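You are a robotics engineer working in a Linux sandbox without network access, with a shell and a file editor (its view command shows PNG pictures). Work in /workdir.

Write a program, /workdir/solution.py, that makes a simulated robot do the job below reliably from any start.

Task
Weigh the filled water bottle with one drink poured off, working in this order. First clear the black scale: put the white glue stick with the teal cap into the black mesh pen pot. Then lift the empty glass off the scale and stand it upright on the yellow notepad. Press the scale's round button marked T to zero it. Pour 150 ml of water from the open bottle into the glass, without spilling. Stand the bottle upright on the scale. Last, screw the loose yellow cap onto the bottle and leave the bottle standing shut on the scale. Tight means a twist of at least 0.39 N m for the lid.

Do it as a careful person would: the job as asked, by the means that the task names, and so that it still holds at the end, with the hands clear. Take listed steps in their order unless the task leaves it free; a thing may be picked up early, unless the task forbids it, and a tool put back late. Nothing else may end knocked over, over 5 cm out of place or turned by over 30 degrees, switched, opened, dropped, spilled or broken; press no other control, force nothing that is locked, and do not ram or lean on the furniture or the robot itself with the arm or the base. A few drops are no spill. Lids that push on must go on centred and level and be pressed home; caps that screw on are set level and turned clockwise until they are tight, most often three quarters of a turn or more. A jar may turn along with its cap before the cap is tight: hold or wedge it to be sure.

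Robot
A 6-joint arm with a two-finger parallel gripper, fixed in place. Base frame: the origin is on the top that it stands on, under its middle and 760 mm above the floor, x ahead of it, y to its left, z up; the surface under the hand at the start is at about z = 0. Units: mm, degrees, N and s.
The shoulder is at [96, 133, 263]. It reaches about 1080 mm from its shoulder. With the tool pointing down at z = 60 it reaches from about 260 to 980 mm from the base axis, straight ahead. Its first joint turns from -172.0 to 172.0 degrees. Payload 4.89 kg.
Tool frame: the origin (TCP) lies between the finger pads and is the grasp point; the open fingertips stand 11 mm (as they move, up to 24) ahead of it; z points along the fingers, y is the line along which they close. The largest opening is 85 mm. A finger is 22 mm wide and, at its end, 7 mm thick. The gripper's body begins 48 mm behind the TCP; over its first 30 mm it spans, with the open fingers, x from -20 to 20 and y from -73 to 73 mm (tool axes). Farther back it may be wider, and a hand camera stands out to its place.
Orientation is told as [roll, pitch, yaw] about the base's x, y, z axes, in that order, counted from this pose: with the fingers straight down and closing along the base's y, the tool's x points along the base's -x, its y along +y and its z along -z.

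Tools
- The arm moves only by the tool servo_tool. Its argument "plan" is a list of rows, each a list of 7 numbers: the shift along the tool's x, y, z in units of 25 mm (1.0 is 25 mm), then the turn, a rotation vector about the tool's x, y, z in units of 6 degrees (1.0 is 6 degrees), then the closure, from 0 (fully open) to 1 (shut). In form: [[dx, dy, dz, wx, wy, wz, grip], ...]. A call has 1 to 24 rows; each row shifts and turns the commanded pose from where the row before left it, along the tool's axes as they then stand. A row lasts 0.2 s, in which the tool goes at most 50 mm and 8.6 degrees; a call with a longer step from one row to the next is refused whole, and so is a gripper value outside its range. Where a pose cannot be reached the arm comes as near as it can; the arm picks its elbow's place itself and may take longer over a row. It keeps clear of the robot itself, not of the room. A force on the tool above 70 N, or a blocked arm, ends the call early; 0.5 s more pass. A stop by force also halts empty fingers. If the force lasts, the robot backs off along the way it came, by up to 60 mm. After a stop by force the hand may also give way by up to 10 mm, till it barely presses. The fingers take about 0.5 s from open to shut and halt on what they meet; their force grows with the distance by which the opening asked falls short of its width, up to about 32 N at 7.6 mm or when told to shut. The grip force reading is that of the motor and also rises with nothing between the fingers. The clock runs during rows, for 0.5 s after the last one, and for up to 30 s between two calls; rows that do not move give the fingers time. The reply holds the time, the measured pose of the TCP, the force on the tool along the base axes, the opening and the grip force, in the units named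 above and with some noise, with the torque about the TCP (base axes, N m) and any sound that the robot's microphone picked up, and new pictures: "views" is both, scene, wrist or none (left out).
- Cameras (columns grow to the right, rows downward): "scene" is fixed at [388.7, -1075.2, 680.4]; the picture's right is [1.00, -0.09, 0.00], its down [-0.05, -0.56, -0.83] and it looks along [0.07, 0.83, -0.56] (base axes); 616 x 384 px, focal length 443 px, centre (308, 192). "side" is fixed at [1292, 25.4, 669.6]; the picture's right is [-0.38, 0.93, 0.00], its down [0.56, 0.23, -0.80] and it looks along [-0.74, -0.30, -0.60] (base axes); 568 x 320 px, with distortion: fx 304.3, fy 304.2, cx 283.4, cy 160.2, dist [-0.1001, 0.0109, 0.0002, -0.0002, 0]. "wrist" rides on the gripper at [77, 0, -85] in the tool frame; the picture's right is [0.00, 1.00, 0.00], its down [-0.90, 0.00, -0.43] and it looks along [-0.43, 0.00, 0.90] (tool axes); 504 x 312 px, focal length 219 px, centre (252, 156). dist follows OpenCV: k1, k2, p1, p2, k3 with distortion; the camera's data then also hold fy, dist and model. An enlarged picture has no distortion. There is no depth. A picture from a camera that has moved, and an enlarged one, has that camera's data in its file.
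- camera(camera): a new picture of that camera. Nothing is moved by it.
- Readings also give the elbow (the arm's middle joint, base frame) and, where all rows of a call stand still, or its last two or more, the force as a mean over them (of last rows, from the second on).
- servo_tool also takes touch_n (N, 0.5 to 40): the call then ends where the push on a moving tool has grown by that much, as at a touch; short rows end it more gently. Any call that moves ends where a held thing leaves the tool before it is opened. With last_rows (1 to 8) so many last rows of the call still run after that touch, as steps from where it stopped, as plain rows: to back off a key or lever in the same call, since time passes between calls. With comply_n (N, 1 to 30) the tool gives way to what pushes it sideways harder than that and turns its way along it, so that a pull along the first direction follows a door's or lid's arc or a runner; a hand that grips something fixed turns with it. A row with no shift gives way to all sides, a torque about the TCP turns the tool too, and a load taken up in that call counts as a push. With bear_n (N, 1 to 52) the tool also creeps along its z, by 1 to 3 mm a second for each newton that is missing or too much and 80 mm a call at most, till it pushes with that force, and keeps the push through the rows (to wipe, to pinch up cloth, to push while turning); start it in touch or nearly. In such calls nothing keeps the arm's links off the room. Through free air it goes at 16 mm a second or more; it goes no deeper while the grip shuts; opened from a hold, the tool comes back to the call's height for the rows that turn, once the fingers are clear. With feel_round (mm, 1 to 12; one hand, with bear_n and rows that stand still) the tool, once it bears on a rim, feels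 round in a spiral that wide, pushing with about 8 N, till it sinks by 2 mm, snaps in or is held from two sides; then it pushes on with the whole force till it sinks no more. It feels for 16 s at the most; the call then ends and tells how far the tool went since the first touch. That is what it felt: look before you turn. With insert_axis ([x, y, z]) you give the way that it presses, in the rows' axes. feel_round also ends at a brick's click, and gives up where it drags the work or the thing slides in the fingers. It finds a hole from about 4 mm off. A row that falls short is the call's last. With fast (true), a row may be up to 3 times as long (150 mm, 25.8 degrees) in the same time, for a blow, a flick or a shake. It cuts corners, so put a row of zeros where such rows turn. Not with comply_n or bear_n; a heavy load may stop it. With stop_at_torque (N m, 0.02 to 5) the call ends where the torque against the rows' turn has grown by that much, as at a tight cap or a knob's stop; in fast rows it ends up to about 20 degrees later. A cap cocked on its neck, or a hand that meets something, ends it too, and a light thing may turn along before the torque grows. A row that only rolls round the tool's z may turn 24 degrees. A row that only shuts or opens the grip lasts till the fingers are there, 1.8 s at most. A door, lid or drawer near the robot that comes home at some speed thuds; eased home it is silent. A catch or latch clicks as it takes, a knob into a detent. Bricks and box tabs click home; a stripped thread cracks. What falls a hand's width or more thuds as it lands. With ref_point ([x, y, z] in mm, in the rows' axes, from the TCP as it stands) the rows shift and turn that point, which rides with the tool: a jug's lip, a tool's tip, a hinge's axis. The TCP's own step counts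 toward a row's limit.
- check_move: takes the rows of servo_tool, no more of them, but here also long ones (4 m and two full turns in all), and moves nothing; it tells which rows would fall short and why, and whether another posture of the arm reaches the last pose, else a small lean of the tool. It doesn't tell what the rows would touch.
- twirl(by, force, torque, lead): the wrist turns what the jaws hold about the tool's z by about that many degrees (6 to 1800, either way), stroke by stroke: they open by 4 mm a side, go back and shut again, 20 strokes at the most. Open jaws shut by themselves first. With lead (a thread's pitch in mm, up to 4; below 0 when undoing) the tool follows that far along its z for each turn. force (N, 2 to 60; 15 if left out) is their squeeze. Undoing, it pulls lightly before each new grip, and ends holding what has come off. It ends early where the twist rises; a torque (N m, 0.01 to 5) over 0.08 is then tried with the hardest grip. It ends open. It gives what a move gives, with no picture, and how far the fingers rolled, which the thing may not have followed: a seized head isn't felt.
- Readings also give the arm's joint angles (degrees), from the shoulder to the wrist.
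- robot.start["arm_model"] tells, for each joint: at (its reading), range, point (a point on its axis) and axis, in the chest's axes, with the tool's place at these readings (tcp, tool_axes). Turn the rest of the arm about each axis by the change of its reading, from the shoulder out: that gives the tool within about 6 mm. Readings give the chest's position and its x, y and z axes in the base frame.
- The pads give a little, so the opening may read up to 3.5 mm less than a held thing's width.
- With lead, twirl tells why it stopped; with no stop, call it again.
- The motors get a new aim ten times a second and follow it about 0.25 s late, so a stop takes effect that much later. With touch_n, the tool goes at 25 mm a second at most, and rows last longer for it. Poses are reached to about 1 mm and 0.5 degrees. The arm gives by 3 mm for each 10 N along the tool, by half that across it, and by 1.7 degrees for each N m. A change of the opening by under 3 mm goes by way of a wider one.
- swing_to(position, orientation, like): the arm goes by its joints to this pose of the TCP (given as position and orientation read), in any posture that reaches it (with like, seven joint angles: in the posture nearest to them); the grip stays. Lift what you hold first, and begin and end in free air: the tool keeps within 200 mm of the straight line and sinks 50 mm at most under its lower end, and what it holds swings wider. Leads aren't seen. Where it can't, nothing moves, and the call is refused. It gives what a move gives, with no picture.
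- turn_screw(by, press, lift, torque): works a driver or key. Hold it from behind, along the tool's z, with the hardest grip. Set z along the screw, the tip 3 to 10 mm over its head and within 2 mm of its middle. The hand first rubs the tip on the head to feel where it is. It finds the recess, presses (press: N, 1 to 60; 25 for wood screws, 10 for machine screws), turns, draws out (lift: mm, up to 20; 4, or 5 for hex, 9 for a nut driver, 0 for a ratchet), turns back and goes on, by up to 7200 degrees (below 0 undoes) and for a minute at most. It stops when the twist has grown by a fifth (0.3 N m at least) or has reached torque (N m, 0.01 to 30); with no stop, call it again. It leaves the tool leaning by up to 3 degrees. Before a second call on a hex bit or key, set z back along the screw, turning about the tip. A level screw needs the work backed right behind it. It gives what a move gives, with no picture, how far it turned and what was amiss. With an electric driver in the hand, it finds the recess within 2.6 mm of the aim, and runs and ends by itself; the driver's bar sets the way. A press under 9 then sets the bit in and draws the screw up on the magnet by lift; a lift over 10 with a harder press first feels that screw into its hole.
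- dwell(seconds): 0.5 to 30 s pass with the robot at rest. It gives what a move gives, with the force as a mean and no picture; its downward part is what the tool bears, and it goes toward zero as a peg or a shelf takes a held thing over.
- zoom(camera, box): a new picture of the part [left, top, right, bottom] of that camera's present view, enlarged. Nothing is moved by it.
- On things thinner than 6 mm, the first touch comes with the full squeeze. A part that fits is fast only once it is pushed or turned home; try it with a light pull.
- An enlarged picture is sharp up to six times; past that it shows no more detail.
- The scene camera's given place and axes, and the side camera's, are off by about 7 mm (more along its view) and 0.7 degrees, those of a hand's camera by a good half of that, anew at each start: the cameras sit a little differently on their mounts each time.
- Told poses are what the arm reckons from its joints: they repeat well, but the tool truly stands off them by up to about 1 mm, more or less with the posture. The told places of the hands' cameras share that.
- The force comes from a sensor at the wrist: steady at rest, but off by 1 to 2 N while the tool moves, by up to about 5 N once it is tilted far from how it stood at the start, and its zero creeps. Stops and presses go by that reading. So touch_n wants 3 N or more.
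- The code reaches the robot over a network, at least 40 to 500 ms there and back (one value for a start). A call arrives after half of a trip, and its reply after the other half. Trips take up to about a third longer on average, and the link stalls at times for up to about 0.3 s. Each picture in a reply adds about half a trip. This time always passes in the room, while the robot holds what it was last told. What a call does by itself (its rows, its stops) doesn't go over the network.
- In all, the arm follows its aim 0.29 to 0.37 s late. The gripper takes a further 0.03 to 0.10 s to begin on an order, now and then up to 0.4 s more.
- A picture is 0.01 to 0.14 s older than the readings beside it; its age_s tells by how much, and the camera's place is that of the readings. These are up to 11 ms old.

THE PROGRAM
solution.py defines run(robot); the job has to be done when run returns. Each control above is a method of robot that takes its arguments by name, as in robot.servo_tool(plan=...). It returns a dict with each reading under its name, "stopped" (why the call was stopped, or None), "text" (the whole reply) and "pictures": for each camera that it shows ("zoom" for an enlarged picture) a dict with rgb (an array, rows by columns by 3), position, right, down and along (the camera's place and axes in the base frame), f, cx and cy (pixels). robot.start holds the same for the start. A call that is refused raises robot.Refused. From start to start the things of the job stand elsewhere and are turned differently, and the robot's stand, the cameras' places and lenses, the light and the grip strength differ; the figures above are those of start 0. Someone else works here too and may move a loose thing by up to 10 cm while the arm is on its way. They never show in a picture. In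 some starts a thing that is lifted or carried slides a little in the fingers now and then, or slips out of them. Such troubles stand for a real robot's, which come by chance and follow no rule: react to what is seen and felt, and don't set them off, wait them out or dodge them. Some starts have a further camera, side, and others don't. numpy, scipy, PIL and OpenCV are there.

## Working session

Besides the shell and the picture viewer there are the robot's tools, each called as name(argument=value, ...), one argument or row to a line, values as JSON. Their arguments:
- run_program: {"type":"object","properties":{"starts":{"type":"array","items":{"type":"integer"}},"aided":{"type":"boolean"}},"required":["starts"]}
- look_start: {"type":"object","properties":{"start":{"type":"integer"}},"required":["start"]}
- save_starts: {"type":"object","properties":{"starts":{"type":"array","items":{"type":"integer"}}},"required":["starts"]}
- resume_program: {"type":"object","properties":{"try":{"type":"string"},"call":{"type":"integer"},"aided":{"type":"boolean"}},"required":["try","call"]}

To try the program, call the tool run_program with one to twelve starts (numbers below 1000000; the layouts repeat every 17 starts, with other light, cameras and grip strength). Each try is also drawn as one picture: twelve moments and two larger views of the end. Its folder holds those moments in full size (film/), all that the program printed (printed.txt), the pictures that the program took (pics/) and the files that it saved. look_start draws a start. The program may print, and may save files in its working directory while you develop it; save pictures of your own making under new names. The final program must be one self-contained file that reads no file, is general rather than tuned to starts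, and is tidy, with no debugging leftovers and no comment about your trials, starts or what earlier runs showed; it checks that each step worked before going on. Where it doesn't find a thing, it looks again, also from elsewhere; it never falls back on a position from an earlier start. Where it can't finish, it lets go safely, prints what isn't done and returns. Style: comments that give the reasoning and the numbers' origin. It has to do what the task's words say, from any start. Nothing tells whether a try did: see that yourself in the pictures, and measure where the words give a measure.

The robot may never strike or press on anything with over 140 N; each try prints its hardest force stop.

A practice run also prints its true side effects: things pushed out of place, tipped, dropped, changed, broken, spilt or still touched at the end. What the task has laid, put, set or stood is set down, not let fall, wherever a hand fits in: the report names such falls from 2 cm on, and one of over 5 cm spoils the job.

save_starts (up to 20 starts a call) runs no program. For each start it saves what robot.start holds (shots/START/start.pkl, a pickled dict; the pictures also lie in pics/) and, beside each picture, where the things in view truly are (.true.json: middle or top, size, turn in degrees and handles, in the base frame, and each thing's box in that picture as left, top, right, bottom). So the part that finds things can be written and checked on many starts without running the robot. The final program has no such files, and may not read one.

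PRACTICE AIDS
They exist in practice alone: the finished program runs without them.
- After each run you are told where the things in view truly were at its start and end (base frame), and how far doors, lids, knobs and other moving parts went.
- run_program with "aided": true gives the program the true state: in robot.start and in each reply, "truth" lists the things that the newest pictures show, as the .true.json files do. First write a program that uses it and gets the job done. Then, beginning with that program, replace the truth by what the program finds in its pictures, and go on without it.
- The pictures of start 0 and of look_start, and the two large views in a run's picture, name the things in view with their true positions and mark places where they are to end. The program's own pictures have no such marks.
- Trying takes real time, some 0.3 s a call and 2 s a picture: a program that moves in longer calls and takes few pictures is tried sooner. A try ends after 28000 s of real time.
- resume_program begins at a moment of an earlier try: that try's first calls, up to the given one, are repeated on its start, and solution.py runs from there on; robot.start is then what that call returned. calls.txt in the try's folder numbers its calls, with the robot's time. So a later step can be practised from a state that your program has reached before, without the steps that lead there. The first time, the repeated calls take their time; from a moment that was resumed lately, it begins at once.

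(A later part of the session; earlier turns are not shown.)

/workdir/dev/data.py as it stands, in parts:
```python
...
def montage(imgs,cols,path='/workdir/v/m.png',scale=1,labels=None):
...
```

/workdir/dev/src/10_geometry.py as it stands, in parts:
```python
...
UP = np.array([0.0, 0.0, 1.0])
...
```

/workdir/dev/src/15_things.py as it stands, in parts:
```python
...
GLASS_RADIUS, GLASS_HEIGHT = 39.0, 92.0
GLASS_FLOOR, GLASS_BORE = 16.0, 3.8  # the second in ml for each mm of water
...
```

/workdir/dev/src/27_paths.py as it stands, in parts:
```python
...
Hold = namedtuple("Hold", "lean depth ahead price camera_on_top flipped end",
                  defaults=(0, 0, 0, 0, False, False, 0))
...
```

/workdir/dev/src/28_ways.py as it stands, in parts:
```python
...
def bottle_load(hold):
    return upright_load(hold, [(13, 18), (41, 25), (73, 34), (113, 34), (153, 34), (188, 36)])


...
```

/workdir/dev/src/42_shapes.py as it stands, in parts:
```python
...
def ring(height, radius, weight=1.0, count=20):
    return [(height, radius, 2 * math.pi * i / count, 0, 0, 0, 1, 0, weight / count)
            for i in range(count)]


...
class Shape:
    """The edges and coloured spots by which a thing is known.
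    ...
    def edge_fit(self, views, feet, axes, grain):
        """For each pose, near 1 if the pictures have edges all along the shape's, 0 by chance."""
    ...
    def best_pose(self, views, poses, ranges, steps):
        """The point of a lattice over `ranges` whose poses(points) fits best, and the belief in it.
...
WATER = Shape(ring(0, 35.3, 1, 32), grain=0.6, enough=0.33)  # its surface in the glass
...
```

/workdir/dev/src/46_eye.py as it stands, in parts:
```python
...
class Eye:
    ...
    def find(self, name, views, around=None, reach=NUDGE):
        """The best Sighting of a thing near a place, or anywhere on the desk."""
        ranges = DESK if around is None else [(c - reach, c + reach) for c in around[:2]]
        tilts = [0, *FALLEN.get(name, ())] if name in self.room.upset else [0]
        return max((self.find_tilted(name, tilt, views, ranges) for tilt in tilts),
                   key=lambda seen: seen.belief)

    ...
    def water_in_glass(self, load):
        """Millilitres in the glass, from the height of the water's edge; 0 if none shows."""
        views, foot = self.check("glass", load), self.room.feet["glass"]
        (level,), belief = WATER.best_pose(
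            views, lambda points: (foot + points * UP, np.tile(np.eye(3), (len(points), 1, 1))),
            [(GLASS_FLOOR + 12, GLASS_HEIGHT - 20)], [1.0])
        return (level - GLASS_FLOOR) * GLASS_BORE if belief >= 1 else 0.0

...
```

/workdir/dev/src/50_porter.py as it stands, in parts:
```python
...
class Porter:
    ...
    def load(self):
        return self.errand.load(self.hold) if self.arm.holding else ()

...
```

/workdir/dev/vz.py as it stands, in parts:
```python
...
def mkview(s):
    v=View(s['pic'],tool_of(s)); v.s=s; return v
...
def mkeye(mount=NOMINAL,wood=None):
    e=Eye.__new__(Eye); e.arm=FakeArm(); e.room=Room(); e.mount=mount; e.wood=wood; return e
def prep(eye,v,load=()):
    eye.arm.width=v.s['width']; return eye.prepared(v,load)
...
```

```bash
cd /workdir/dev; cat vz.py data.py hooks.py inj.py cfg_.py summ.py disp.py; ls ../runs ../v | head -80
```

```text
# offline harness: loads the sources into one namespace
from data import *
import glob as _g
def NOTE(*a): pass
def LOG(*a): pass
for _f in sorted(_g.glob('/workdir/dev/src/*.py')): exec(compile(open(_f).read(),_f,'exec'))
NOMINAL=(np.array([77,0,-84.1]),np.array([[0,1,0],[-.9029,0,-.4299],[-.4299,0,.9029]]).T)
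def refmount(run):
    x=REF[run]; return NOMINAL[0]+NOMINAL[1]@x[:3], NOMINAL[1]@Ro.from_rotvec(x[3:6],degrees=True).as_matrix()
def tool_of(s):
    if 'exact' in s: return s['pose']
    p=s['pic']; R=np.array([p['right'],p['down'],p['along']],float).T
    U,_,V=np.linalg.svd(R@NOMINAL[1].T); return s['pose'][0],U@V
def mkview(s):
    v=View(s['pic'],tool_of(s)); v.s=s; return v
class FakeArm: width=85.2
def mkeye(mount=NOMINAL,wood=None):
    e=Eye.__new__(Eye); e.arm=FakeArm(); e.room=Room(); e.mount=mount; e.wood=wood; return e
def prep(eye,v,load=()):
    eye.arm.width=v.s['width']; return eye.prepared(v,load)
def mountvec(m): return np.r_[NOMINAL[1].T@(m[0]-NOMINAL[0]),Ro.from_matrix(NOMINAL[1].T@m[1]).as_rotvec(degrees=True)]
I3=np.eye(3)[None]
def draw(v,shape,foot,axes=None,k=1,img=None,col=(255,0,0),colours=True):
    if img is None: img=cv2.resize(v.rgb,None,fx=k,fy=k,interpolation=cv2.INTER_CUBIC) if k!=1 else v.rgb.copy()
    ax=I3 if axes is None else axes[None]
    p,w,wt=shape.place(shape.edges,v,np.array([foot],float),ax)
    for u in v.project(p)[0]: cv2.circle(img,tuple(((u+.5)*k).astype(int).tolist()),1,col,-1)
    if colours:
      for name,marks in shape.colours.items():
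        p,w,wt=shape.place(marks,v,np.array([foot],float),ax)
        for u,x in zip(v.project(p)[0],wt[0]): cv2.circle(img,tuple(((u+.5)*k).astype(int).tolist()),1,(0,255,0) if x>0 else (0,0,255),-1)
    return img
def tpos(s,name):
    f=tfoot(s,name)
    if name=='pad': f=f-10.5*heading(s['truth'][NAMES['pad']]['yaw']+90)
    return f
import pickle,glob,os,re,cv2,numpy as np
NAMES = dict(stick='glue stick', pot='empty pen pot', glass='tumbler', pad='small notepad', bottle='water bottle', cap='lid', scale='kitchen scale')
def load(run, tags=None):
    d=run if '/' in run else '/workdir/runs/'+run
    S=pickle.load(open(d+'/shots.pkl','rb'))
    F=sorted(glob.glob(d+'/pics/*.png'),key=lambda f:int(os.path.basename(f).split('_')[0]))
    F=[f for f in F if not os.path.basename(f).startswith('000_')]
    assert len(F)==len(S),(len(F),len(S))
    out=[]
    for s,f in zip(S,F):
        s['file']=f
        if tags is None or re.fullmatch(tags,s['tag']):
            s['pic']['rgb']=cv2.imread(f)[:,:,::-1].copy(); out.append(s)
    return out
def montage(imgs,cols,path='/workdir/v/m.png',scale=1,labels=None):
    imgs=[np.dstack([i]*3) if i.ndim==2 else i for i in imgs]
    imgs=[cv2.resize(np.clip(i,0,255).astype(np.uint8),None,fx=scale,fy=scale,interpolation=cv2.INTER_AREA if scale<1 else cv2.INTER_CUBIC) if scale!=1 else np.clip(i,0,255).astype(np.uint8) for i in imgs]
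    h=max(i.shape[0] for i in imgs); w=max(i.shape[1] for i in imgs)
    M=np.zeros((h*((len(imgs)+cols-1)//cols),w*cols,3),np.uint8)
    for k,i in enumerate(imgs):
        y,x=k//cols*h,k%cols*w; M[y:y+i.shape[0],x:x+i.shape[1]]=i
        if labels: cv2.putText(M,str(labels[k]),(x+2,y+12),cv2.FONT_HERSHEY_SIMPLEX,.42,(255,0,255),1,cv2.LINE_AA)
    cv2.imwrite(path,M[:,:,::-1])
from scipy.spatial.transform import Rotation as Ro
RUNS=['013_start0','012_start1']+['013_start%d'%i for i in range(2,9)]
REF=pickle.load(open('/workdir/dev/refcal.pkl','rb')) if os.path.exists('/workdir/dev/refcal.pkl') else {}
def truecam(run,p):
    x=REF[run]; R=np.array([p['right'],p['down'],p['along']],float).T
    return np.array(p['position'])+R@x[:3], R@Ro.from_rotvec(x[3:6],degrees=True).as_matrix()
def tfoot(s,name):
    t=s['truth'][NAMES[name]]; return np.array([t['centre'][0],t['centre'][1],t['foot_top_z'][0]],float)
np.set_printoptions(linewidth=200,suppress=True)
_tf=tfoot
def tfoot(s,name):
    if name=='scale' and 'kitchen scale pan' in s['truth']: return np.array(s['truth']['kitchen scale pan']['top'])-[0,18,18]
    return _tf(s,name)


# ======================= development hooks (not part of the final program) =======================
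import pickle as _pickle, sys as _sys, time as _time, traceback as _tb
_logf = open('log.txt', 'w')
TRUTH, SHOTS, _count, _JOB = {}, [], [0], [None]
_NAMES = dict(stick='glue stick', pot='empty pen pot', glass='tumbler', pad='small notepad', bottle='water bottle', cap='lid', scale='kitchen scale')
def NOTE(*a):
    print('#', *[np.round(x, 1).tolist() if isinstance(x, np.ndarray) else round(x, 2) if isinstance(x, float) else x for x in a], file=_logf, flush=True)
def _truth(r):
    job = _JOB[0]
    for t in r.get('truth') or []:
        old = TRUTH.get(t['name'])
        held = job is not None and job.arm.holding and _NAMES.get(job.errand.name) == t['name']
        if held:
            if r.get('pictures') and 'zoom' not in r['pictures']: NOTE('  held', t['name'], job.arm.pose[1].T @ (np.array(t['centre']) - job.arm.pose[0]), 'tilt', t.get('tilt'))
        elif old and 'centre' in t and (np.abs(np.array(old['centre']) - t['centre']).max() > 2.5 or abs(old.get('tilt', 0) - t.get('tilt', 0)) > 2):
            NOTE('  moved', t['name'], old['centre'], '->', t['centre'], 'tilt', t.get('tilt'), 'yaw', t.get('yaw'))
        TRUTH[t['name']] = t
_SKIP = ('time_s','position','orientation','ft_force','moment','width','grip_force','joint angles','elbow','chest position','chest axes','mean force',"joints allow a turn about the tool's z of", 'hardest press of base, trunk or arm so far', 'stops so far')
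def _log(control, args, r):
    _count[0] += 1
    if control in ('camera', 'zoom'):
        pic = dict(r['pictures'].get('zoom') or r['pictures'][args['camera']]); pic['rgb'] = None
        f, names = _sys._getframe(), []
        while f: names.append(f.f_code.co_name); f = f.f_back
        tag = '.'.join(n for n in names[::-1] if n not in ('<module>', 'run', '_run', 'attempt', 'shoot', 'call', '_log', 'moved', 'w', '<listcomp>', 'main') and (hasattr(Job, n) or hasattr(Eye, n) or n.startswith('dev')))
        _truth(r)
        job = _JOB[0]
        SHOTS.append(dict(call=_count[0], pic=pic, pose=job.arm.pose, exact=True, width=job.arm.width, tag=tag, cam=args['camera'], zoom=control == 'zoom', truth=dict(TRUTH), seen=[t['name'] for t in r.get('truth') or []], mount=job.eye.mount, wood=job.eye.wood, hold=job.hold and tuple(job.hold), holding=job.arm.holding, errand=job.errand and job.errand.name, feet=dict(job.room.feet), turns=dict(job.room.turns), tilts=dict(job.room.tilts)))
        print(_count[0], 'picture', control, tag, file=_logf, flush=True)
        return
    extra = [l[:170] for l in r['text'].split('\n') if l.split(':')[0] not in _SKIP]
    j = lambda v: ','.join('%g' % x for x in v) if v is not None else ''
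    print(_count[0], r.get('time_s'), {'servo_tool': 'sv', 'dwell': 'dw'}.get(control, control), ' '.join('%s=%s' % kv for kv in args.items() if kv[0] not in ('plan', 'position', 'orientation', 'like', 'ref_point', 'insert_axis')), len(args.get('plan', [])) or '', 'p', j(r.get('position')), 'o', j(r.get('orientation')), 'F', j(r.get('mean force', r.get('ft_force'))), 'M', j(r.get('moment')), 'w', r.get('width'), r.get('grip_force'), *(['|'] + extra if extra else []), file=_logf, flush=True)
    _truth(r)
class _Spy:
    def __init__(self, robot): self.robot, self.start, self.Refused = robot, robot.start, robot.Refused
    def __getattr__(self, control):
        def w(**args):
            r = getattr(self.robot, control)(**args)
            _log(control, args, r)
            return r
        return w
def _true_foot(name):
    t = TRUTH.get(_NAMES[name])
    if name == 'scale' and 'kitchen scale pan' in TRUTH: return np.array(TRUTH['kitchen scale pan']['top']) - [0, 18, 18]
    if not t: return None
    foot = at_height(t['centre'], t['foot_top_z'][0])
    return foot - 10.5 * heading(t['yaw'] + 90) if name == 'pad' else foot
def _after(owner, name, report):
    inner = owner[name] if isinstance(owner, dict) else getattr(owner, name)
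    def w(*a, **k):
        out = inner(*a, **k); report(out, *a, **k); return out
    owner.__setitem__(name, w) if isinstance(owner, dict) else setattr(owner, name, w)
def _noted(out, eye, name, seen):
    true = _true_foot(name)
    NOTE('saw', name, seen.foot, 'belief', float(seen.belief), *(['tilt', seen.tilt, 'turn', seen.turn] if seen.tilt else []), *([] if true is None else ['err', seen.foot - true]))
_after(Eye, 'note', _noted)
_after(Eye, 'find', lambda out, eye, name, views, around=None, reach=0: out.belief < 1 and NOTE('weak', name, len(views), out.foot, float(out.belief)))
_after(Eye, 'bottle_in_hand', lambda out, *a: NOTE('in hand', float(out.depth), float(out.lean)))
_after(Eye, 'water_in_glass', lambda out, *a: NOTE('water', float(out), 'lighter', float(_JOB[0].lighter)))
_after(Eye, 'stick_in_pot', lambda out, *a: NOTE('teal', out))
_after(Eye, 'level', lambda out, eye, *a: NOTE('mount', eye.mount[0], Rotation.from_matrix(eye.mount[1]).as_euler('xyz', degrees=True)))
_after(Porter, 'feel_down', lambda out, *a, **k: NOTE('touch', float(out)))
_after(globals(), 'plan_errand', lambda out, room, errand, *a: NOTE('plan', errand.name, *([tuple(out[1])[:7], [v.key for v in out[2]], out[2][-1].rest] if out else ['none'])))
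_after(globals(), 'clutter_points', lambda out, *a: (NOTE('clutter', len(out)), np.save('clutter.npy', out)))
def _attempt(self, step, inner=Job.attempt):
    NOTE('STEP', step.__name__, 'cpu', _time.process_time(), 'MB', __import__('resource').getrusage(0).ru_maxrss // 1024); return inner(self, step)
Job.attempt = _attempt
def _trouble(self, *a): Exception.__init__(self, *a); NOTE('TROUBLE', type(self).__name__, *a)
Trouble.__init__ = _trouble
def _free(self, inner=Porter.free_hand):
    inner(self)
    self.arm.robot.camera(camera='scene')
Porter.free_hand = _free
def _init(self, robot, inner=Job.__init__):
    _JOB[0] = None; inner(self, robot); _JOB[0] = self
Job.__init__ = _init
def dev_end(spy):
    spy.dwell(seconds=3)
    ref = spy.camera(camera='scene')['pictures']['scene']
    d = _JOB[0].room.on_scale(DISPLAY, 18) - ref['position']; z = d @ ref['along']
    c = np.array([ref['cx'] + ref['f'] * (d @ ref['right']) / z, ref['cy'] + ref['f'] * (d @ ref['down']) / z])
    c = np.clip(c, (41, 26), np.array(ref['rgb'].shape[1::-1]) - (41, 26))
    spy.zoom(camera='scene', box=[float(v) for v in (c[0] - 40, c[1] - 25, c[0] + 40, c[1] + 25)])
    NOTE('END', {k: (TRUTH[v].get('centre'), TRUTH[v].get('tilt')) for k, v in _NAMES.items() if v in TRUTH})
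_run = run
def run(robot):
    spy = _Spy(robot); _truth(robot.start)
    try:
        _run(spy)
        dev_end(spy)
    except Exception:
        NOTE('CRASH', _tb.format_exc()); raise
    finally:
        _pickle.dump(SHOTS, open('shots.pkl', 'wb'))
# injected drops, for practising the recoveries
import random as _random
_PLAN, _rng = {}, _random.Random()
def _travel(self, pose, flipped=False, inner=Porter.travel):
    arm = self.arm
    if not _PLAN:
        _rng.seed(round(self.eye.mount[0][0] * 1e6) + round(float(arm.robot.start['pictures']['scene']['position'][0]) * 100) + _SEED)
        _PLAN.update(_DROPS)
    if arm.holding and _PLAN.get(self.errand.name, 0) > 0 and self.errand in (STICK, GLASS, CAP):
        name = self.errand.name; _PLAN[name] -= 1
        gap, path = best_route(self.room, arm.pose, pose, flipped, arm.width, self.load, (name,))
        k = int(len(path[0]) * _rng.uniform(0.3, 0.95))
        self.drive((path[0][:k], path[1][:k]), speed=150, spin=25)
        if name != 'glass':
            arm.move((arm.pose[0], turn(heading(_rng.uniform(0, 360)), _rng.uniform(5, 20)) @ arm.pose[1]))
        else:
            for _ in range(40):
                to = (arm.pose[0] - 25 * UP, turn(heading(_rng.uniform(0, 360)), _rng.uniform(35, 50)) @ arm.pose[1])
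                if self.room.clearance(straight(arm.pose, to), False, 85, self.load, (name,)).min() > 10:
                    arm.move(to); break
        NOTE('INJECT', name, arm.pose[0])
        arm.robot.servo_tool(plan=[[0, 0, 0, 0, 0, 0, max(0, 1 - (arm.width + 14) / 85.5)]])
        arm.robot.dwell(seconds=1)
        arm.set_opening(0) if name == 'glass' else arm.robot.servo_tool(plan=[[0, 0, 0, 0, 0, 0, arm.grip]]); arm.force()
    inner(self, pose, flipped)
Porter.travel = _travel
_SEED, _DROPS = 2, dict(glass=1, stick=1)
import sys,re,numpy as np
for d in sys.argv[1:]:
    L=open(d.rstrip('/')+'/log.txt').read().split('\n'); print('==',d)
    last=''; errs=[]; bel={}
    for i,l in enumerate(L):
        if re.match(r'\d+ [\d.]+ ',l): last=l
        m=re.match(r'# saw (\w+) .* belief ([\d.]+)(?: tilt \d+ turn \S+)?(?: err \[(.*)\])?',l)
        if m:
            bel[m[1]]=min(bel.get(m[1],9),float(m[2]))
            if m[3]:
                e=np.hypot(*[float(x) for x in m[3].split(',')][:2])
                if e>4.5: print('   ',l[:100],'after',last[:9])
        m=re.match(r'#   moved (.*?) (\[.*?\]) -> (\[.*?\]) tilt (\d+)',l)
        if m and (np.linalg.norm(np.subtract(eval(m[2]),eval(m[3])))>7 or int(m[4])>2): print('   ',l[4:120],'| after',last[:50])
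        if re.search('TROUBLE|CRASH|leant|blocked|thud|crack|held thing|feel_round|# weak',l): print('  ',l[:260])
    H=[re.search(r'held (.*?) (\[.*\]) tilt (\d+)',l) for l in L]; seen={}
    for m in H:
        if m:
            v=np.array(eval(m[2]))
            if m[1] in seen and np.linalg.norm(v-seen[m[1]])>2.5: print('    slid',m[1],seen[m[1]],'->',v,'tilt',m[3])
            seen[m[1]]=v
    print('   touch',*[l.split()[-1] for l in L if l.startswith('# touch')],'| hand',*[l[10:] .replace(' ','/') for l in L if l.startswith('# in hand')],'| belief',*['%s %.2f'%(k[:3],v) for k,v in bel.items()])
    tw=[re.search(r' F (\S+) M \S+,(\S+) w',l) for l in L if ' sv  2 p' in l]
    print('   twist',*[m[2] for m in tw if float(m[1].split(',')[2])>30],'| dw',*[l.split(' F ')[1].split()[0].split(',')[2] for l in L if 'dw seconds=1 ' in l][::1],'|',last[:10])
from data import *
import sys
ims=[];labs=[]
for run in sys.argv[1:]:
    run=run.rstrip('/').split('/')[-1]
    try: s=load(run,'dev_end')[-1]
    except Exception as e: continue
    ims.append(cv2.resize(s['pic']['rgb'],(240,150),interpolation=cv2.INTER_AREA)); labs.append(run)
montage(ims,6,labels=labs)
../runs:
002_start0
003_start0
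003_start3
004_start6
005_start7
006_start7
007_start7
008_start7
009_start7
010_start7
011_start0
011_start1
012_start0
012_start1
013_start0
013_start2
013_start3
013_start4
013_start5
013_start6
013_start7
013_start8
014_start10
014_start9
015_start9
016_start11
016_start12
016_start13
016_start14
016_start15
016_start16
017_start17
017_start18
017_start19
017_start20
017_start21
017_start22
017_start23
017_start24
017_start25
017_start26
017_start27
017_start28
018_start25
019_start25
020_start25
021_start25
022_start0
022_start1
022_start2
022_start3
022_start5
022_start7
023_start29
023_start30
023_start31
023_start32
023_start33
023_start34
023_start35
023_start36
024_start10
024_start19
024_start31
024_start4

../v:
m.png
m2.png
p.png
scenes0.png
scenes1.png
scenes2.png
```

```bash
cd /workdir/dev; cat > w1.py <<'E'
from vz import *
TRUE={'017_start18':152,'017_start19':153,'017_start20':155,'017_start21':138,'017_start23':146,'017_start24':147,'017_start26':143,'017_start27':145,
'022_start0':142,'022_start1':152,'022_start2':142,'022_start3':150,'022_start5':149,'022_start7':152,
'023_start29':153,'023_start30':126,'023_start31':157,'023_start32':155,'023_start33':143,'023_start34':145,'023_start35':142,
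'024_start10':156,'024_start19':148,'024_start31':149,'024_start4':153}
if __name__=='__main__':
  ims=[];labs=[]
  for run,ml in TRUE.items():
    try: S=load(run,'.*water_in_glass.*')
    except Exception as e: print(run,e); continue
    print(run,ml,[(s['zoom'],s['pic']['rgb'].shape, round(s['pic']['f'])) for s in S], 'mount' in S[0])
    ims.append(S[-1]['pic']['rgb']); labs.append('%s %d'%(run,ml))
  montage(ims[8:20],3,labels=labs[8:20])
E
python3 w1.py
```

```text
017_start18 152 [(False, (312, 504, 3), 219), (True, (312, 504, 3), 609)] True
017_start19 153 [(False, (312, 504, 3), 219), (True, (312, 504, 3), 596)] True
017_start20 155 [(False, (312, 504, 3), 219), (True, (312, 504, 3), 621)] True
017_start21 138 [(False, (312, 504, 3), 219), (True, (312, 504, 3), 615)] True
017_start23 146 [(False, (312, 504, 3), 219), (True, (312, 504, 3), 610)] True
017_start24 147 [(False, (312, 504, 3), 219), (True, (312, 504, 3), 602)] True
017_start26 143 [(False, (312, 504, 3), 219), (True, (312, 504, 3), 607)] True
017_start27 145 [(False, (312, 504, 3), 219), (True, (312, 504, 3), 600)] True
022_start0 142 [(False, (312, 504, 3), 219), (True, (312, 504, 3), 588)] True
022_start1 152 [(False, (312, 504, 3), 219), (True, (312, 504, 3), 598)] True
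022_start2 142 [(False, (312, 504, 3), 219), (True, (312, 504, 3), 614)] True
022_start3 150 [(False, (312, 504, 3), 219), (True, (312, 504, 3), 593)] True
022_start5 149 [(False, (312, 504, 3), 219), (True, (312, 504, 3), 606)] True
022_start7 152 [(False, (312, 504, 3), 219), (True, (312, 504, 3), 609)] True
023_start29 153 [(False, (312, 504, 3), 219), (True, (312, 504, 3), 585)] True
023_start30 126 [(False, (312, 504, 3), 219), (True, (312, 504, 3), 618)] True
023_start31 157 [(False, (312, 504, 3), 219), (True, (312, 504, 3), 614)] True
023_start32 155 [(False, (312, 504, 3), 219), (True, (312, 504, 3), 619)] True
023_start33 143 [(False, (312, 504, 3), 219), (True, (312, 504, 3), 602)] True
023_start34 145 [(False, (312, 504, 3), 219), (True, (312, 504, 3), 622)] True
023_start35 142 [(False, (312, 504, 3), 219), (True, (312, 504, 3), 605)] True
024_start10 156 [(False, (312, 504, 3), 219), (True, (312, 504, 3), 619)] True
024_start19 148 [(False, (312, 504, 3), 219), (True, (312, 504, 3), 598)] True
024_start31 149 [(False, (312, 504, 3), 219), (True, (312, 504, 3), 609)] True
024_start4 153 [(False, (312, 504, 3), 219), (True, (312, 504, 3), 618)] True
```

View /workdir/v/m.png

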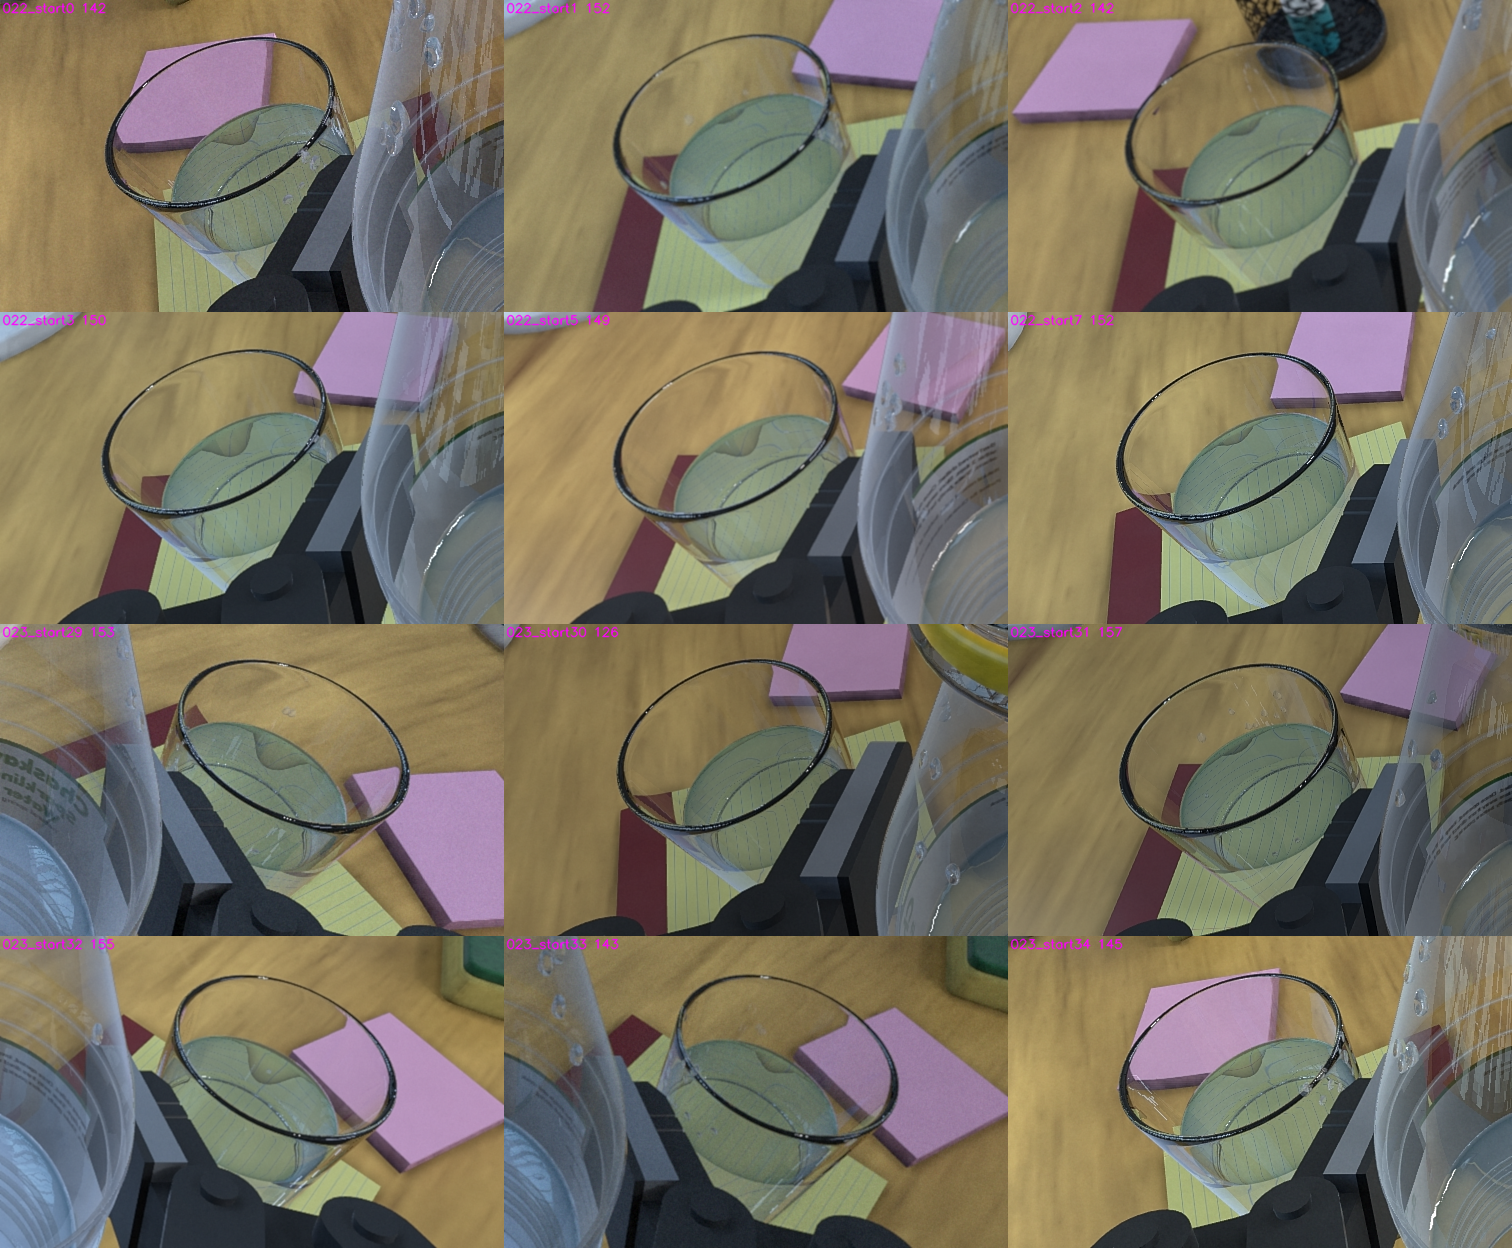

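```bash
cd /workdir/dev; cat > w2.py <<'E'
from w1 import *
import pickle
def far_arc(height,radius,half=75,count=24):
    return [(height,radius,math.pi+math.radians(a),0,0,0,1,0,1/count) for a in np.linspace(-half,half,count)]
D={}
for run,ml in TRUE.items():
    S=load(run,'.*water_in_glass.*')[-2:]
    eye=mkeye(S[0]['mount'],S[0]['wood']); eye.room.feet=dict(S[0]['feet']); eye.room.turns=dict(S[0]['turns']); eye.room.tilts=dict(S[0].get('tilts',{}))
    h=S[0]['hold']; hold=Hold(*h[:6])
    V=[prep(eye,mkview(s),bottle_load(hold)) for s in S]
    seen=eye.find('glass',V,eye.room.feet['glass'],9)
    D[run]=(V,seen.foot,ml)
eyeI=lambda p: np.tile(np.eye(3),(len(p),1,1))
def test(name,fn):
    E=[];B=[]
    for run,(V,foot,ml) in D.items():
        lv,b=fn(V,foot); E.append((lv,ml)); B.append(b)
    E=np.array(E); est=(E[:,0]-GLASS_FLOOR)*GLASS_BORE; d=est-E[:,1]
    print(name,'bias %.1f sd %.1f'%(np.median(d),d.std()),'minB %.2f medB %.2f'%(min(B),np.median(B)),np.round(d-np.median(d)).astype(int))
def old(V,foot):
    (l,),b=WATER.best_pose(V,lambda p:(foot+p*UP,eyeI(p)),[(28,72)],[1.0]); return l,b
def mk(r=35.3,half=75,grain=.6,rim=None,zoom=False,free=False,rg=0.6):
    W=Shape(far_arc(0,r,half),grain=grain,enough=.33)
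    def fn(V,foot):
        V=V[-1:] if zoom else V
        if rim:
            R=Shape(ring(GLASS_HEIGHT,rim,1,48),grain=rg,enough=.33)
            p,b=R.best_pose(V,lambda p:(foot+p,eyeI(p)),[(-2,2),(-2,2),(-2,2) if free else (0,0)],[1,1,1 if free else 0]); foot=foot+p
        (l,),b=W.best_pose(V,lambda p:(foot+p*UP,eyeI(p)),[(28,72)],[1.0]); return l,b
    return fn
if __name__=='__main__':
    test('old',old)
    for half in (45,75,100): test('far %d'%half,mk(half=half))
    test('far zoom',mk(zoom=True))
    for rim in (38.,38.5,39): 
        test('rim %.1f'%rim,mk(zoom=True,rim=rim)); test('rim free %.1f'%rim,mk(zoom=True,rim=rim,free=True))
E
time python3 w2.py
```

```text
old bias -6.3 sd 3.6 minB 0.97 medB 1.36 [-2 -4  0 -1  1 -3  1  3 -1  9 -1  8 -1  5 -2  6 -5 -1 -1 -2  0  2  2  6  5]
far 45 bias -6.4 sd 3.8 minB 1.74 medB 2.17 [-2 -4  0 -1  0 -3  1  4  0  9 -1  7 -2  5 -2  7 -6 -3  0 -1  0  2  2  5  6]
far 75 bias -6.5 sd 3.9 minB 1.35 medB 1.80 [-1 -3  0  0  1 -2  1  4  0  9  0  9 -2  6 -2  5 -5 -1 -1 -1  0  2 -5  6  7]
far 100 bias -6.4 sd 4.0 minB 1.14 medB 1.53 [-1 -3  0 -2  0 -2  1  4 -1  9  0  9 -1  6 -4  5 -6 -2  0 -2  0  2  2  6  7]
far zoom bias -6.6 sd 3.9 minB 1.16 medB 1.65 [-1 -3  0  0  1 -2  1  4  0  9  0  8 -1  6 -2  5 -6 -1  0 -1  0  2 -5  6  7]
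rim 38.0 bias -3.9 sd 2.5 minB 1.16 medB 1.56 [-1 -5  1  0  0  0  2 -2 -6  1  0  1 -2  0 -5 -3 -7  0  1  1 -5 -2  2  1 -3]
rim free 38.0 bias -5.9 sd 2.4 minB 1.07 medB 1.58 [ 0 -6  2  1  2  1  0  0 -3  3  2  0  0  2 -3 -1 -5  2  3 -1 -1  0  5 -1  0]
rim 38.5 bias -5.5 sd 2.5 minB 1.23 medB 1.61 [-2 -6  2  1  4 -3  1  0 -3  1  2 -1  0  1 -3 -4 -5  2  1  2 -1  3  0 -3 -1]
rim free 38.5 bias -7.0 sd 2.5 minB 1.27 medB 1.76 [-1 -4  3  0  5 -1  1  5 -1  0  3  0  2 -1  0 -1 -3  3  0 -1  1  3 -5  0  0]
rim 39.0 bias -6.3 sd 2.5 minB 1.39 medB 1.77 [-1 -5  0  0  1  6  1  2 -1 -1 -1  0  1 -1  0 -1 -4  1  0 -2  0  3  3 -1  7]
rim free 39.0 bias -6.4 sd 2.7 minB 1.40 medB 1.78 [-1 -1  0  0  4 -1  1  5 -1 -1  0  5  1  5 -1  3 -3  4  0 -2  0  2  1 -1  6]
real	0m10.158s
user	0m9.636s
sys	0m0.644s
```

```bash
cd /workdir/dev; cat > w3.py <<'E'
from w2 import *
for run,ml in TRUE.items():
    L=[l for l in open('/workdir/runs/%s/log.txt'%run) if l.startswith('# water')]
    print(run,ml,L[-1].strip() if L else '',end=' | ')
print()
for half in (40,55):
  for zoom in (True,False):
    for rg in (0.6,0.9,1.2):
      test('rim %d %s %.1f'%(half,zoom,rg),mk(zoom=zoom,rim=38.5,half=half,rg=rg))
E
python3 w3.py
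```

```text
017_start18 152 # water 142.92 lighter 1.45 | 017_start19 153 # water 140.37 lighter 1.28 | 017_start20 155 # water 148.32 lighter 0.97 | 017_start21 138 # water 138.82 lighter 1.19 | 017_start23 146 # water 139.39 lighter 1.14 | 017_start24 147 # water 147.4 lighter 0.63 | 017_start26 143 # water 133.38 lighter 2.13 | 017_start27 145 # water 141.03 lighter 1.13 | 022_start0 142 # water 0.0 lighter 1.17 | 022_start1 152 # water 153.59 lighter 1.18 | 022_start2 142 # water 134.73 lighter 1.49 | 022_start3 150 # water 151.09 lighter 1.47 | 022_start5 149 # water 141.74 lighter 0.96 | 022_start7 152 # water 151.62 lighter 1.39 | 023_start29 153 # water 0.0 lighter 1.46 | 023_start30 126 # water 126.14 lighter 0.71 | 023_start31 157 # water 145.42 lighter 1.14 | 023_start32 155 # water 147.24 lighter 1.22 | 023_start33 143 # water 135.64 lighter 1.34 | 023_start34 145 # water 136.8 lighter 1.07 | 023_start35 142 # water 135.92 lighter 1.31 | 024_start10 156 # water 151.74 lighter 1.38 | 024_start19 148 # water 143.45 lighter 1.21 | 024_start31 149 # water 148.16 lighter 1.46 | 024_start4 153 # water 151.22 lighter 1.33 | 
rim 40 True 0.6 bias -5.7 sd 2.7 minB 1.64 medB 1.99 [-2 -6  1  1  4 -3  1  0 -2  1  2 -1  0  1 -2 -3 -5  2  2  1  0  2 -7 -3 -1]
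rim 40 True 0.9 bias -6.0 sd 2.5 minB 1.64 medB 1.99 [-1 -6  1  0  0 -2  2  2  1  2 -1 -1  0  1 -2 -3 -5  3  2 -1  0  3 -7 -1  0]
rim 40 True 1.2 bias -6.6 sd 2.5 minB 1.64 medB 2.00 [-1 -5  2  0  0 -1  2  1  6 -1  0  0 -1  2 -1  0 -4  3  2  0  1  3 -6  0  1]
rim 40 False 0.6 bias -6.4 sd 2.5 minB 1.79 medB 2.17 [-2 -6  0  0 -1 -3  1  1 -2  2  1  3  0  2 -2 -2 -5 -1  1  3  1  3 -6 -2  0]
rim 40 False 0.9 bias -6.9 sd 2.9 minB 1.79 medB 2.19 [-1 -5  1  0  0 -2  2  3  7  3 -1  3  0  3 -1 -2 -5  0  1 -1  2  3 -6 -1  0]
rim 40 False 1.2 bias -7.4 sd 3.5 minB 1.79 medB 2.20 [-1 -4  2  0  0 -3  2  4  9 -2 -1  4 -1  5 -1  8 -5  0  1  0  2  4 -5 -2  0]
rim 55 True 0.6 bias -5.3 sd 2.4 minB 1.48 medB 1.89 [-2 -7  1  0  3 -3  1  0 -3  1  2 -1  0  1 -2 -3 -5  2  1  1 -1  2  0 -3 -1]
rim 55 True 0.9 bias -6.3 sd 2.1 minB 1.48 medB 1.91 [-1 -6  2  0 -1 -2  2  2  0  2  0  0  1  2 -1 -3 -4  3  2 -1  0  3  1 -1  0]
rim 55 True 1.2 bias -6.3 sd 2.1 minB 1.50 medB 1.96 [-1 -5  2  0 -2 -1  2  1  4 -1  0  0 -2  2 -1 -1 -4  2  2 -1  0  3  1  0  1]
rim 55 False 0.6 bias -6.3 sd 2.4 minB 1.72 medB 2.01 [-2 -6  0  0 -2 -3  1  1 -3  1  0  4 -1  2 -2 -2 -5 -1  1  3  1  3  1 -2  0]
rim 55 False 0.9 bias -6.8 sd 2.6 minB 1.72 medB 2.11 [-1 -6  1  0 -2 -2  1  3  6  3 -1  4  0  3 -1 -2 -5  0  1 -1  2  3  1 -1  0]
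rim 55 False 1.2 bias -7.2 sd 3.2 minB 1.73 medB 2.11 [-1 -5  1  0 -2 -2  2  3  7 -2 -1  5 -1  5 -1  8 -5  0  1 -1  2  4  2 -2  0]
```

```bash
cd /workdir/dev; cat > w4.py <<'E'
from w2 import *
W=Shape(far_arc(0,35.3,55),grain=.6,enough=.33); R=Shape(ring(GLASS_HEIGHT,38.5,1,48),grain=.9,enough=.33)
L=np.arange(20,80,0.25)
for run,(V,foot,ml) in D.items():
    V=V[-1:]
    p,b=R.best_pose(V,lambda p:(foot+p,eyeI(p)),[(-2,2),(-2,2),(0,0)],[1,1,0]); foot=foot+p
    f=W.edge_fit(V,foot+L[:,None]*UP,eyeI(L),.6)/.33
    i=f.argmax(); g=f.copy(); g[np.abs(L-L[i])<4]=-9; j=g.argmax()
    print(run,ml,'rim %.2f'%b,np.round(p[:2],1),'best %.1f %.2f second %.1f %.2f'%(L[i],f[i],L[j],g[j]))
E
python3 w4.py
```

```text
017_start18 152 rim 1.88 [-0.1 -0.2] best 54.0 2.15 second 20.0 1.28
017_start19 153 rim 1.92 [0.5 0.2] best 53.0 1.95 second 20.2 1.40
017_start20 155 rim 2.00 [ 0.4 -1.6] best 55.5 1.83 second 21.0 1.28
017_start21 138 rim 1.91 [ 0.1 -0.8] best 50.8 1.84 second 20.0 1.26
017_start23 146 rim 1.89 [-0.1  0. ] best 52.0 1.54 second 20.2 1.22
017_start24 147 rim 1.95 [-0.3 -0.2] best 52.5 2.02 second 20.0 0.95
017_start26 143 rim 2.06 [-0.  -0.3] best 52.2 1.70 second 20.0 1.33
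017_start27 145 rim 1.77 [ 0.5 -0.2] best 53.0 1.67 second 57.5 0.25
022_start0 142 rim 1.74 [-0.4  0.4] best 51.8 1.60 second 21.5 0.62
022_start1 152 rim 1.89 [1.4 1. ] best 55.0 1.78 second 20.5 1.29
022_start2 142 rim 1.72 [-0.2  0.1] best 51.8 1.94 second 21.8 0.88
022_start3 150 rim 1.84 [0.7 2.5] best 53.8 2.03 second 20.5 1.61
022_start5 149 rim 1.87 [-0.6 -0.5] best 53.8 1.97 second 20.0 1.39
022_start7 152 rim 2.04 [0.8 0.3] best 55.0 1.90 second 21.0 1.20
023_start29 153 rim 1.78 [-0.2 -0.4] best 54.2 1.61 second 20.0 0.56
023_start30 126 rim 1.91 [2.3 0.3] best 46.8 2.12 second 20.0 0.83
023_start31 157 rim 2.02 [-0.3 -0.3] best 54.5 2.13 second 20.0 1.36
023_start32 155 rim 1.81 [-1.3 -0.9] best 55.8 1.80 second 21.2 1.53
023_start33 143 rim 1.86 [-0.6 -0.6] best 52.5 1.87 second 20.0 1.11
023_start34 145 rim 1.85 [-0.1 -0.1] best 52.2 2.09 second 20.0 1.45
023_start35 142 rim 1.87 [-0.1  0.1] best 51.8 1.97 second 20.0 1.33
024_start10 156 rim 1.86 [0.1 0.4] best 56.2 1.83 second 24.5 0.72
024_start19 148 rim 1.70 [ 0.1 -0.4] best 51.8 1.58 second 20.0 1.32
024_start31 149 rim 1.95 [0.1 2.6] best 53.2 2.06 second 20.2 1.63
024_start4 153 rim 1.99 [ 2.3 -1.2] best 54.8 2.03 second 20.5 1.42
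```

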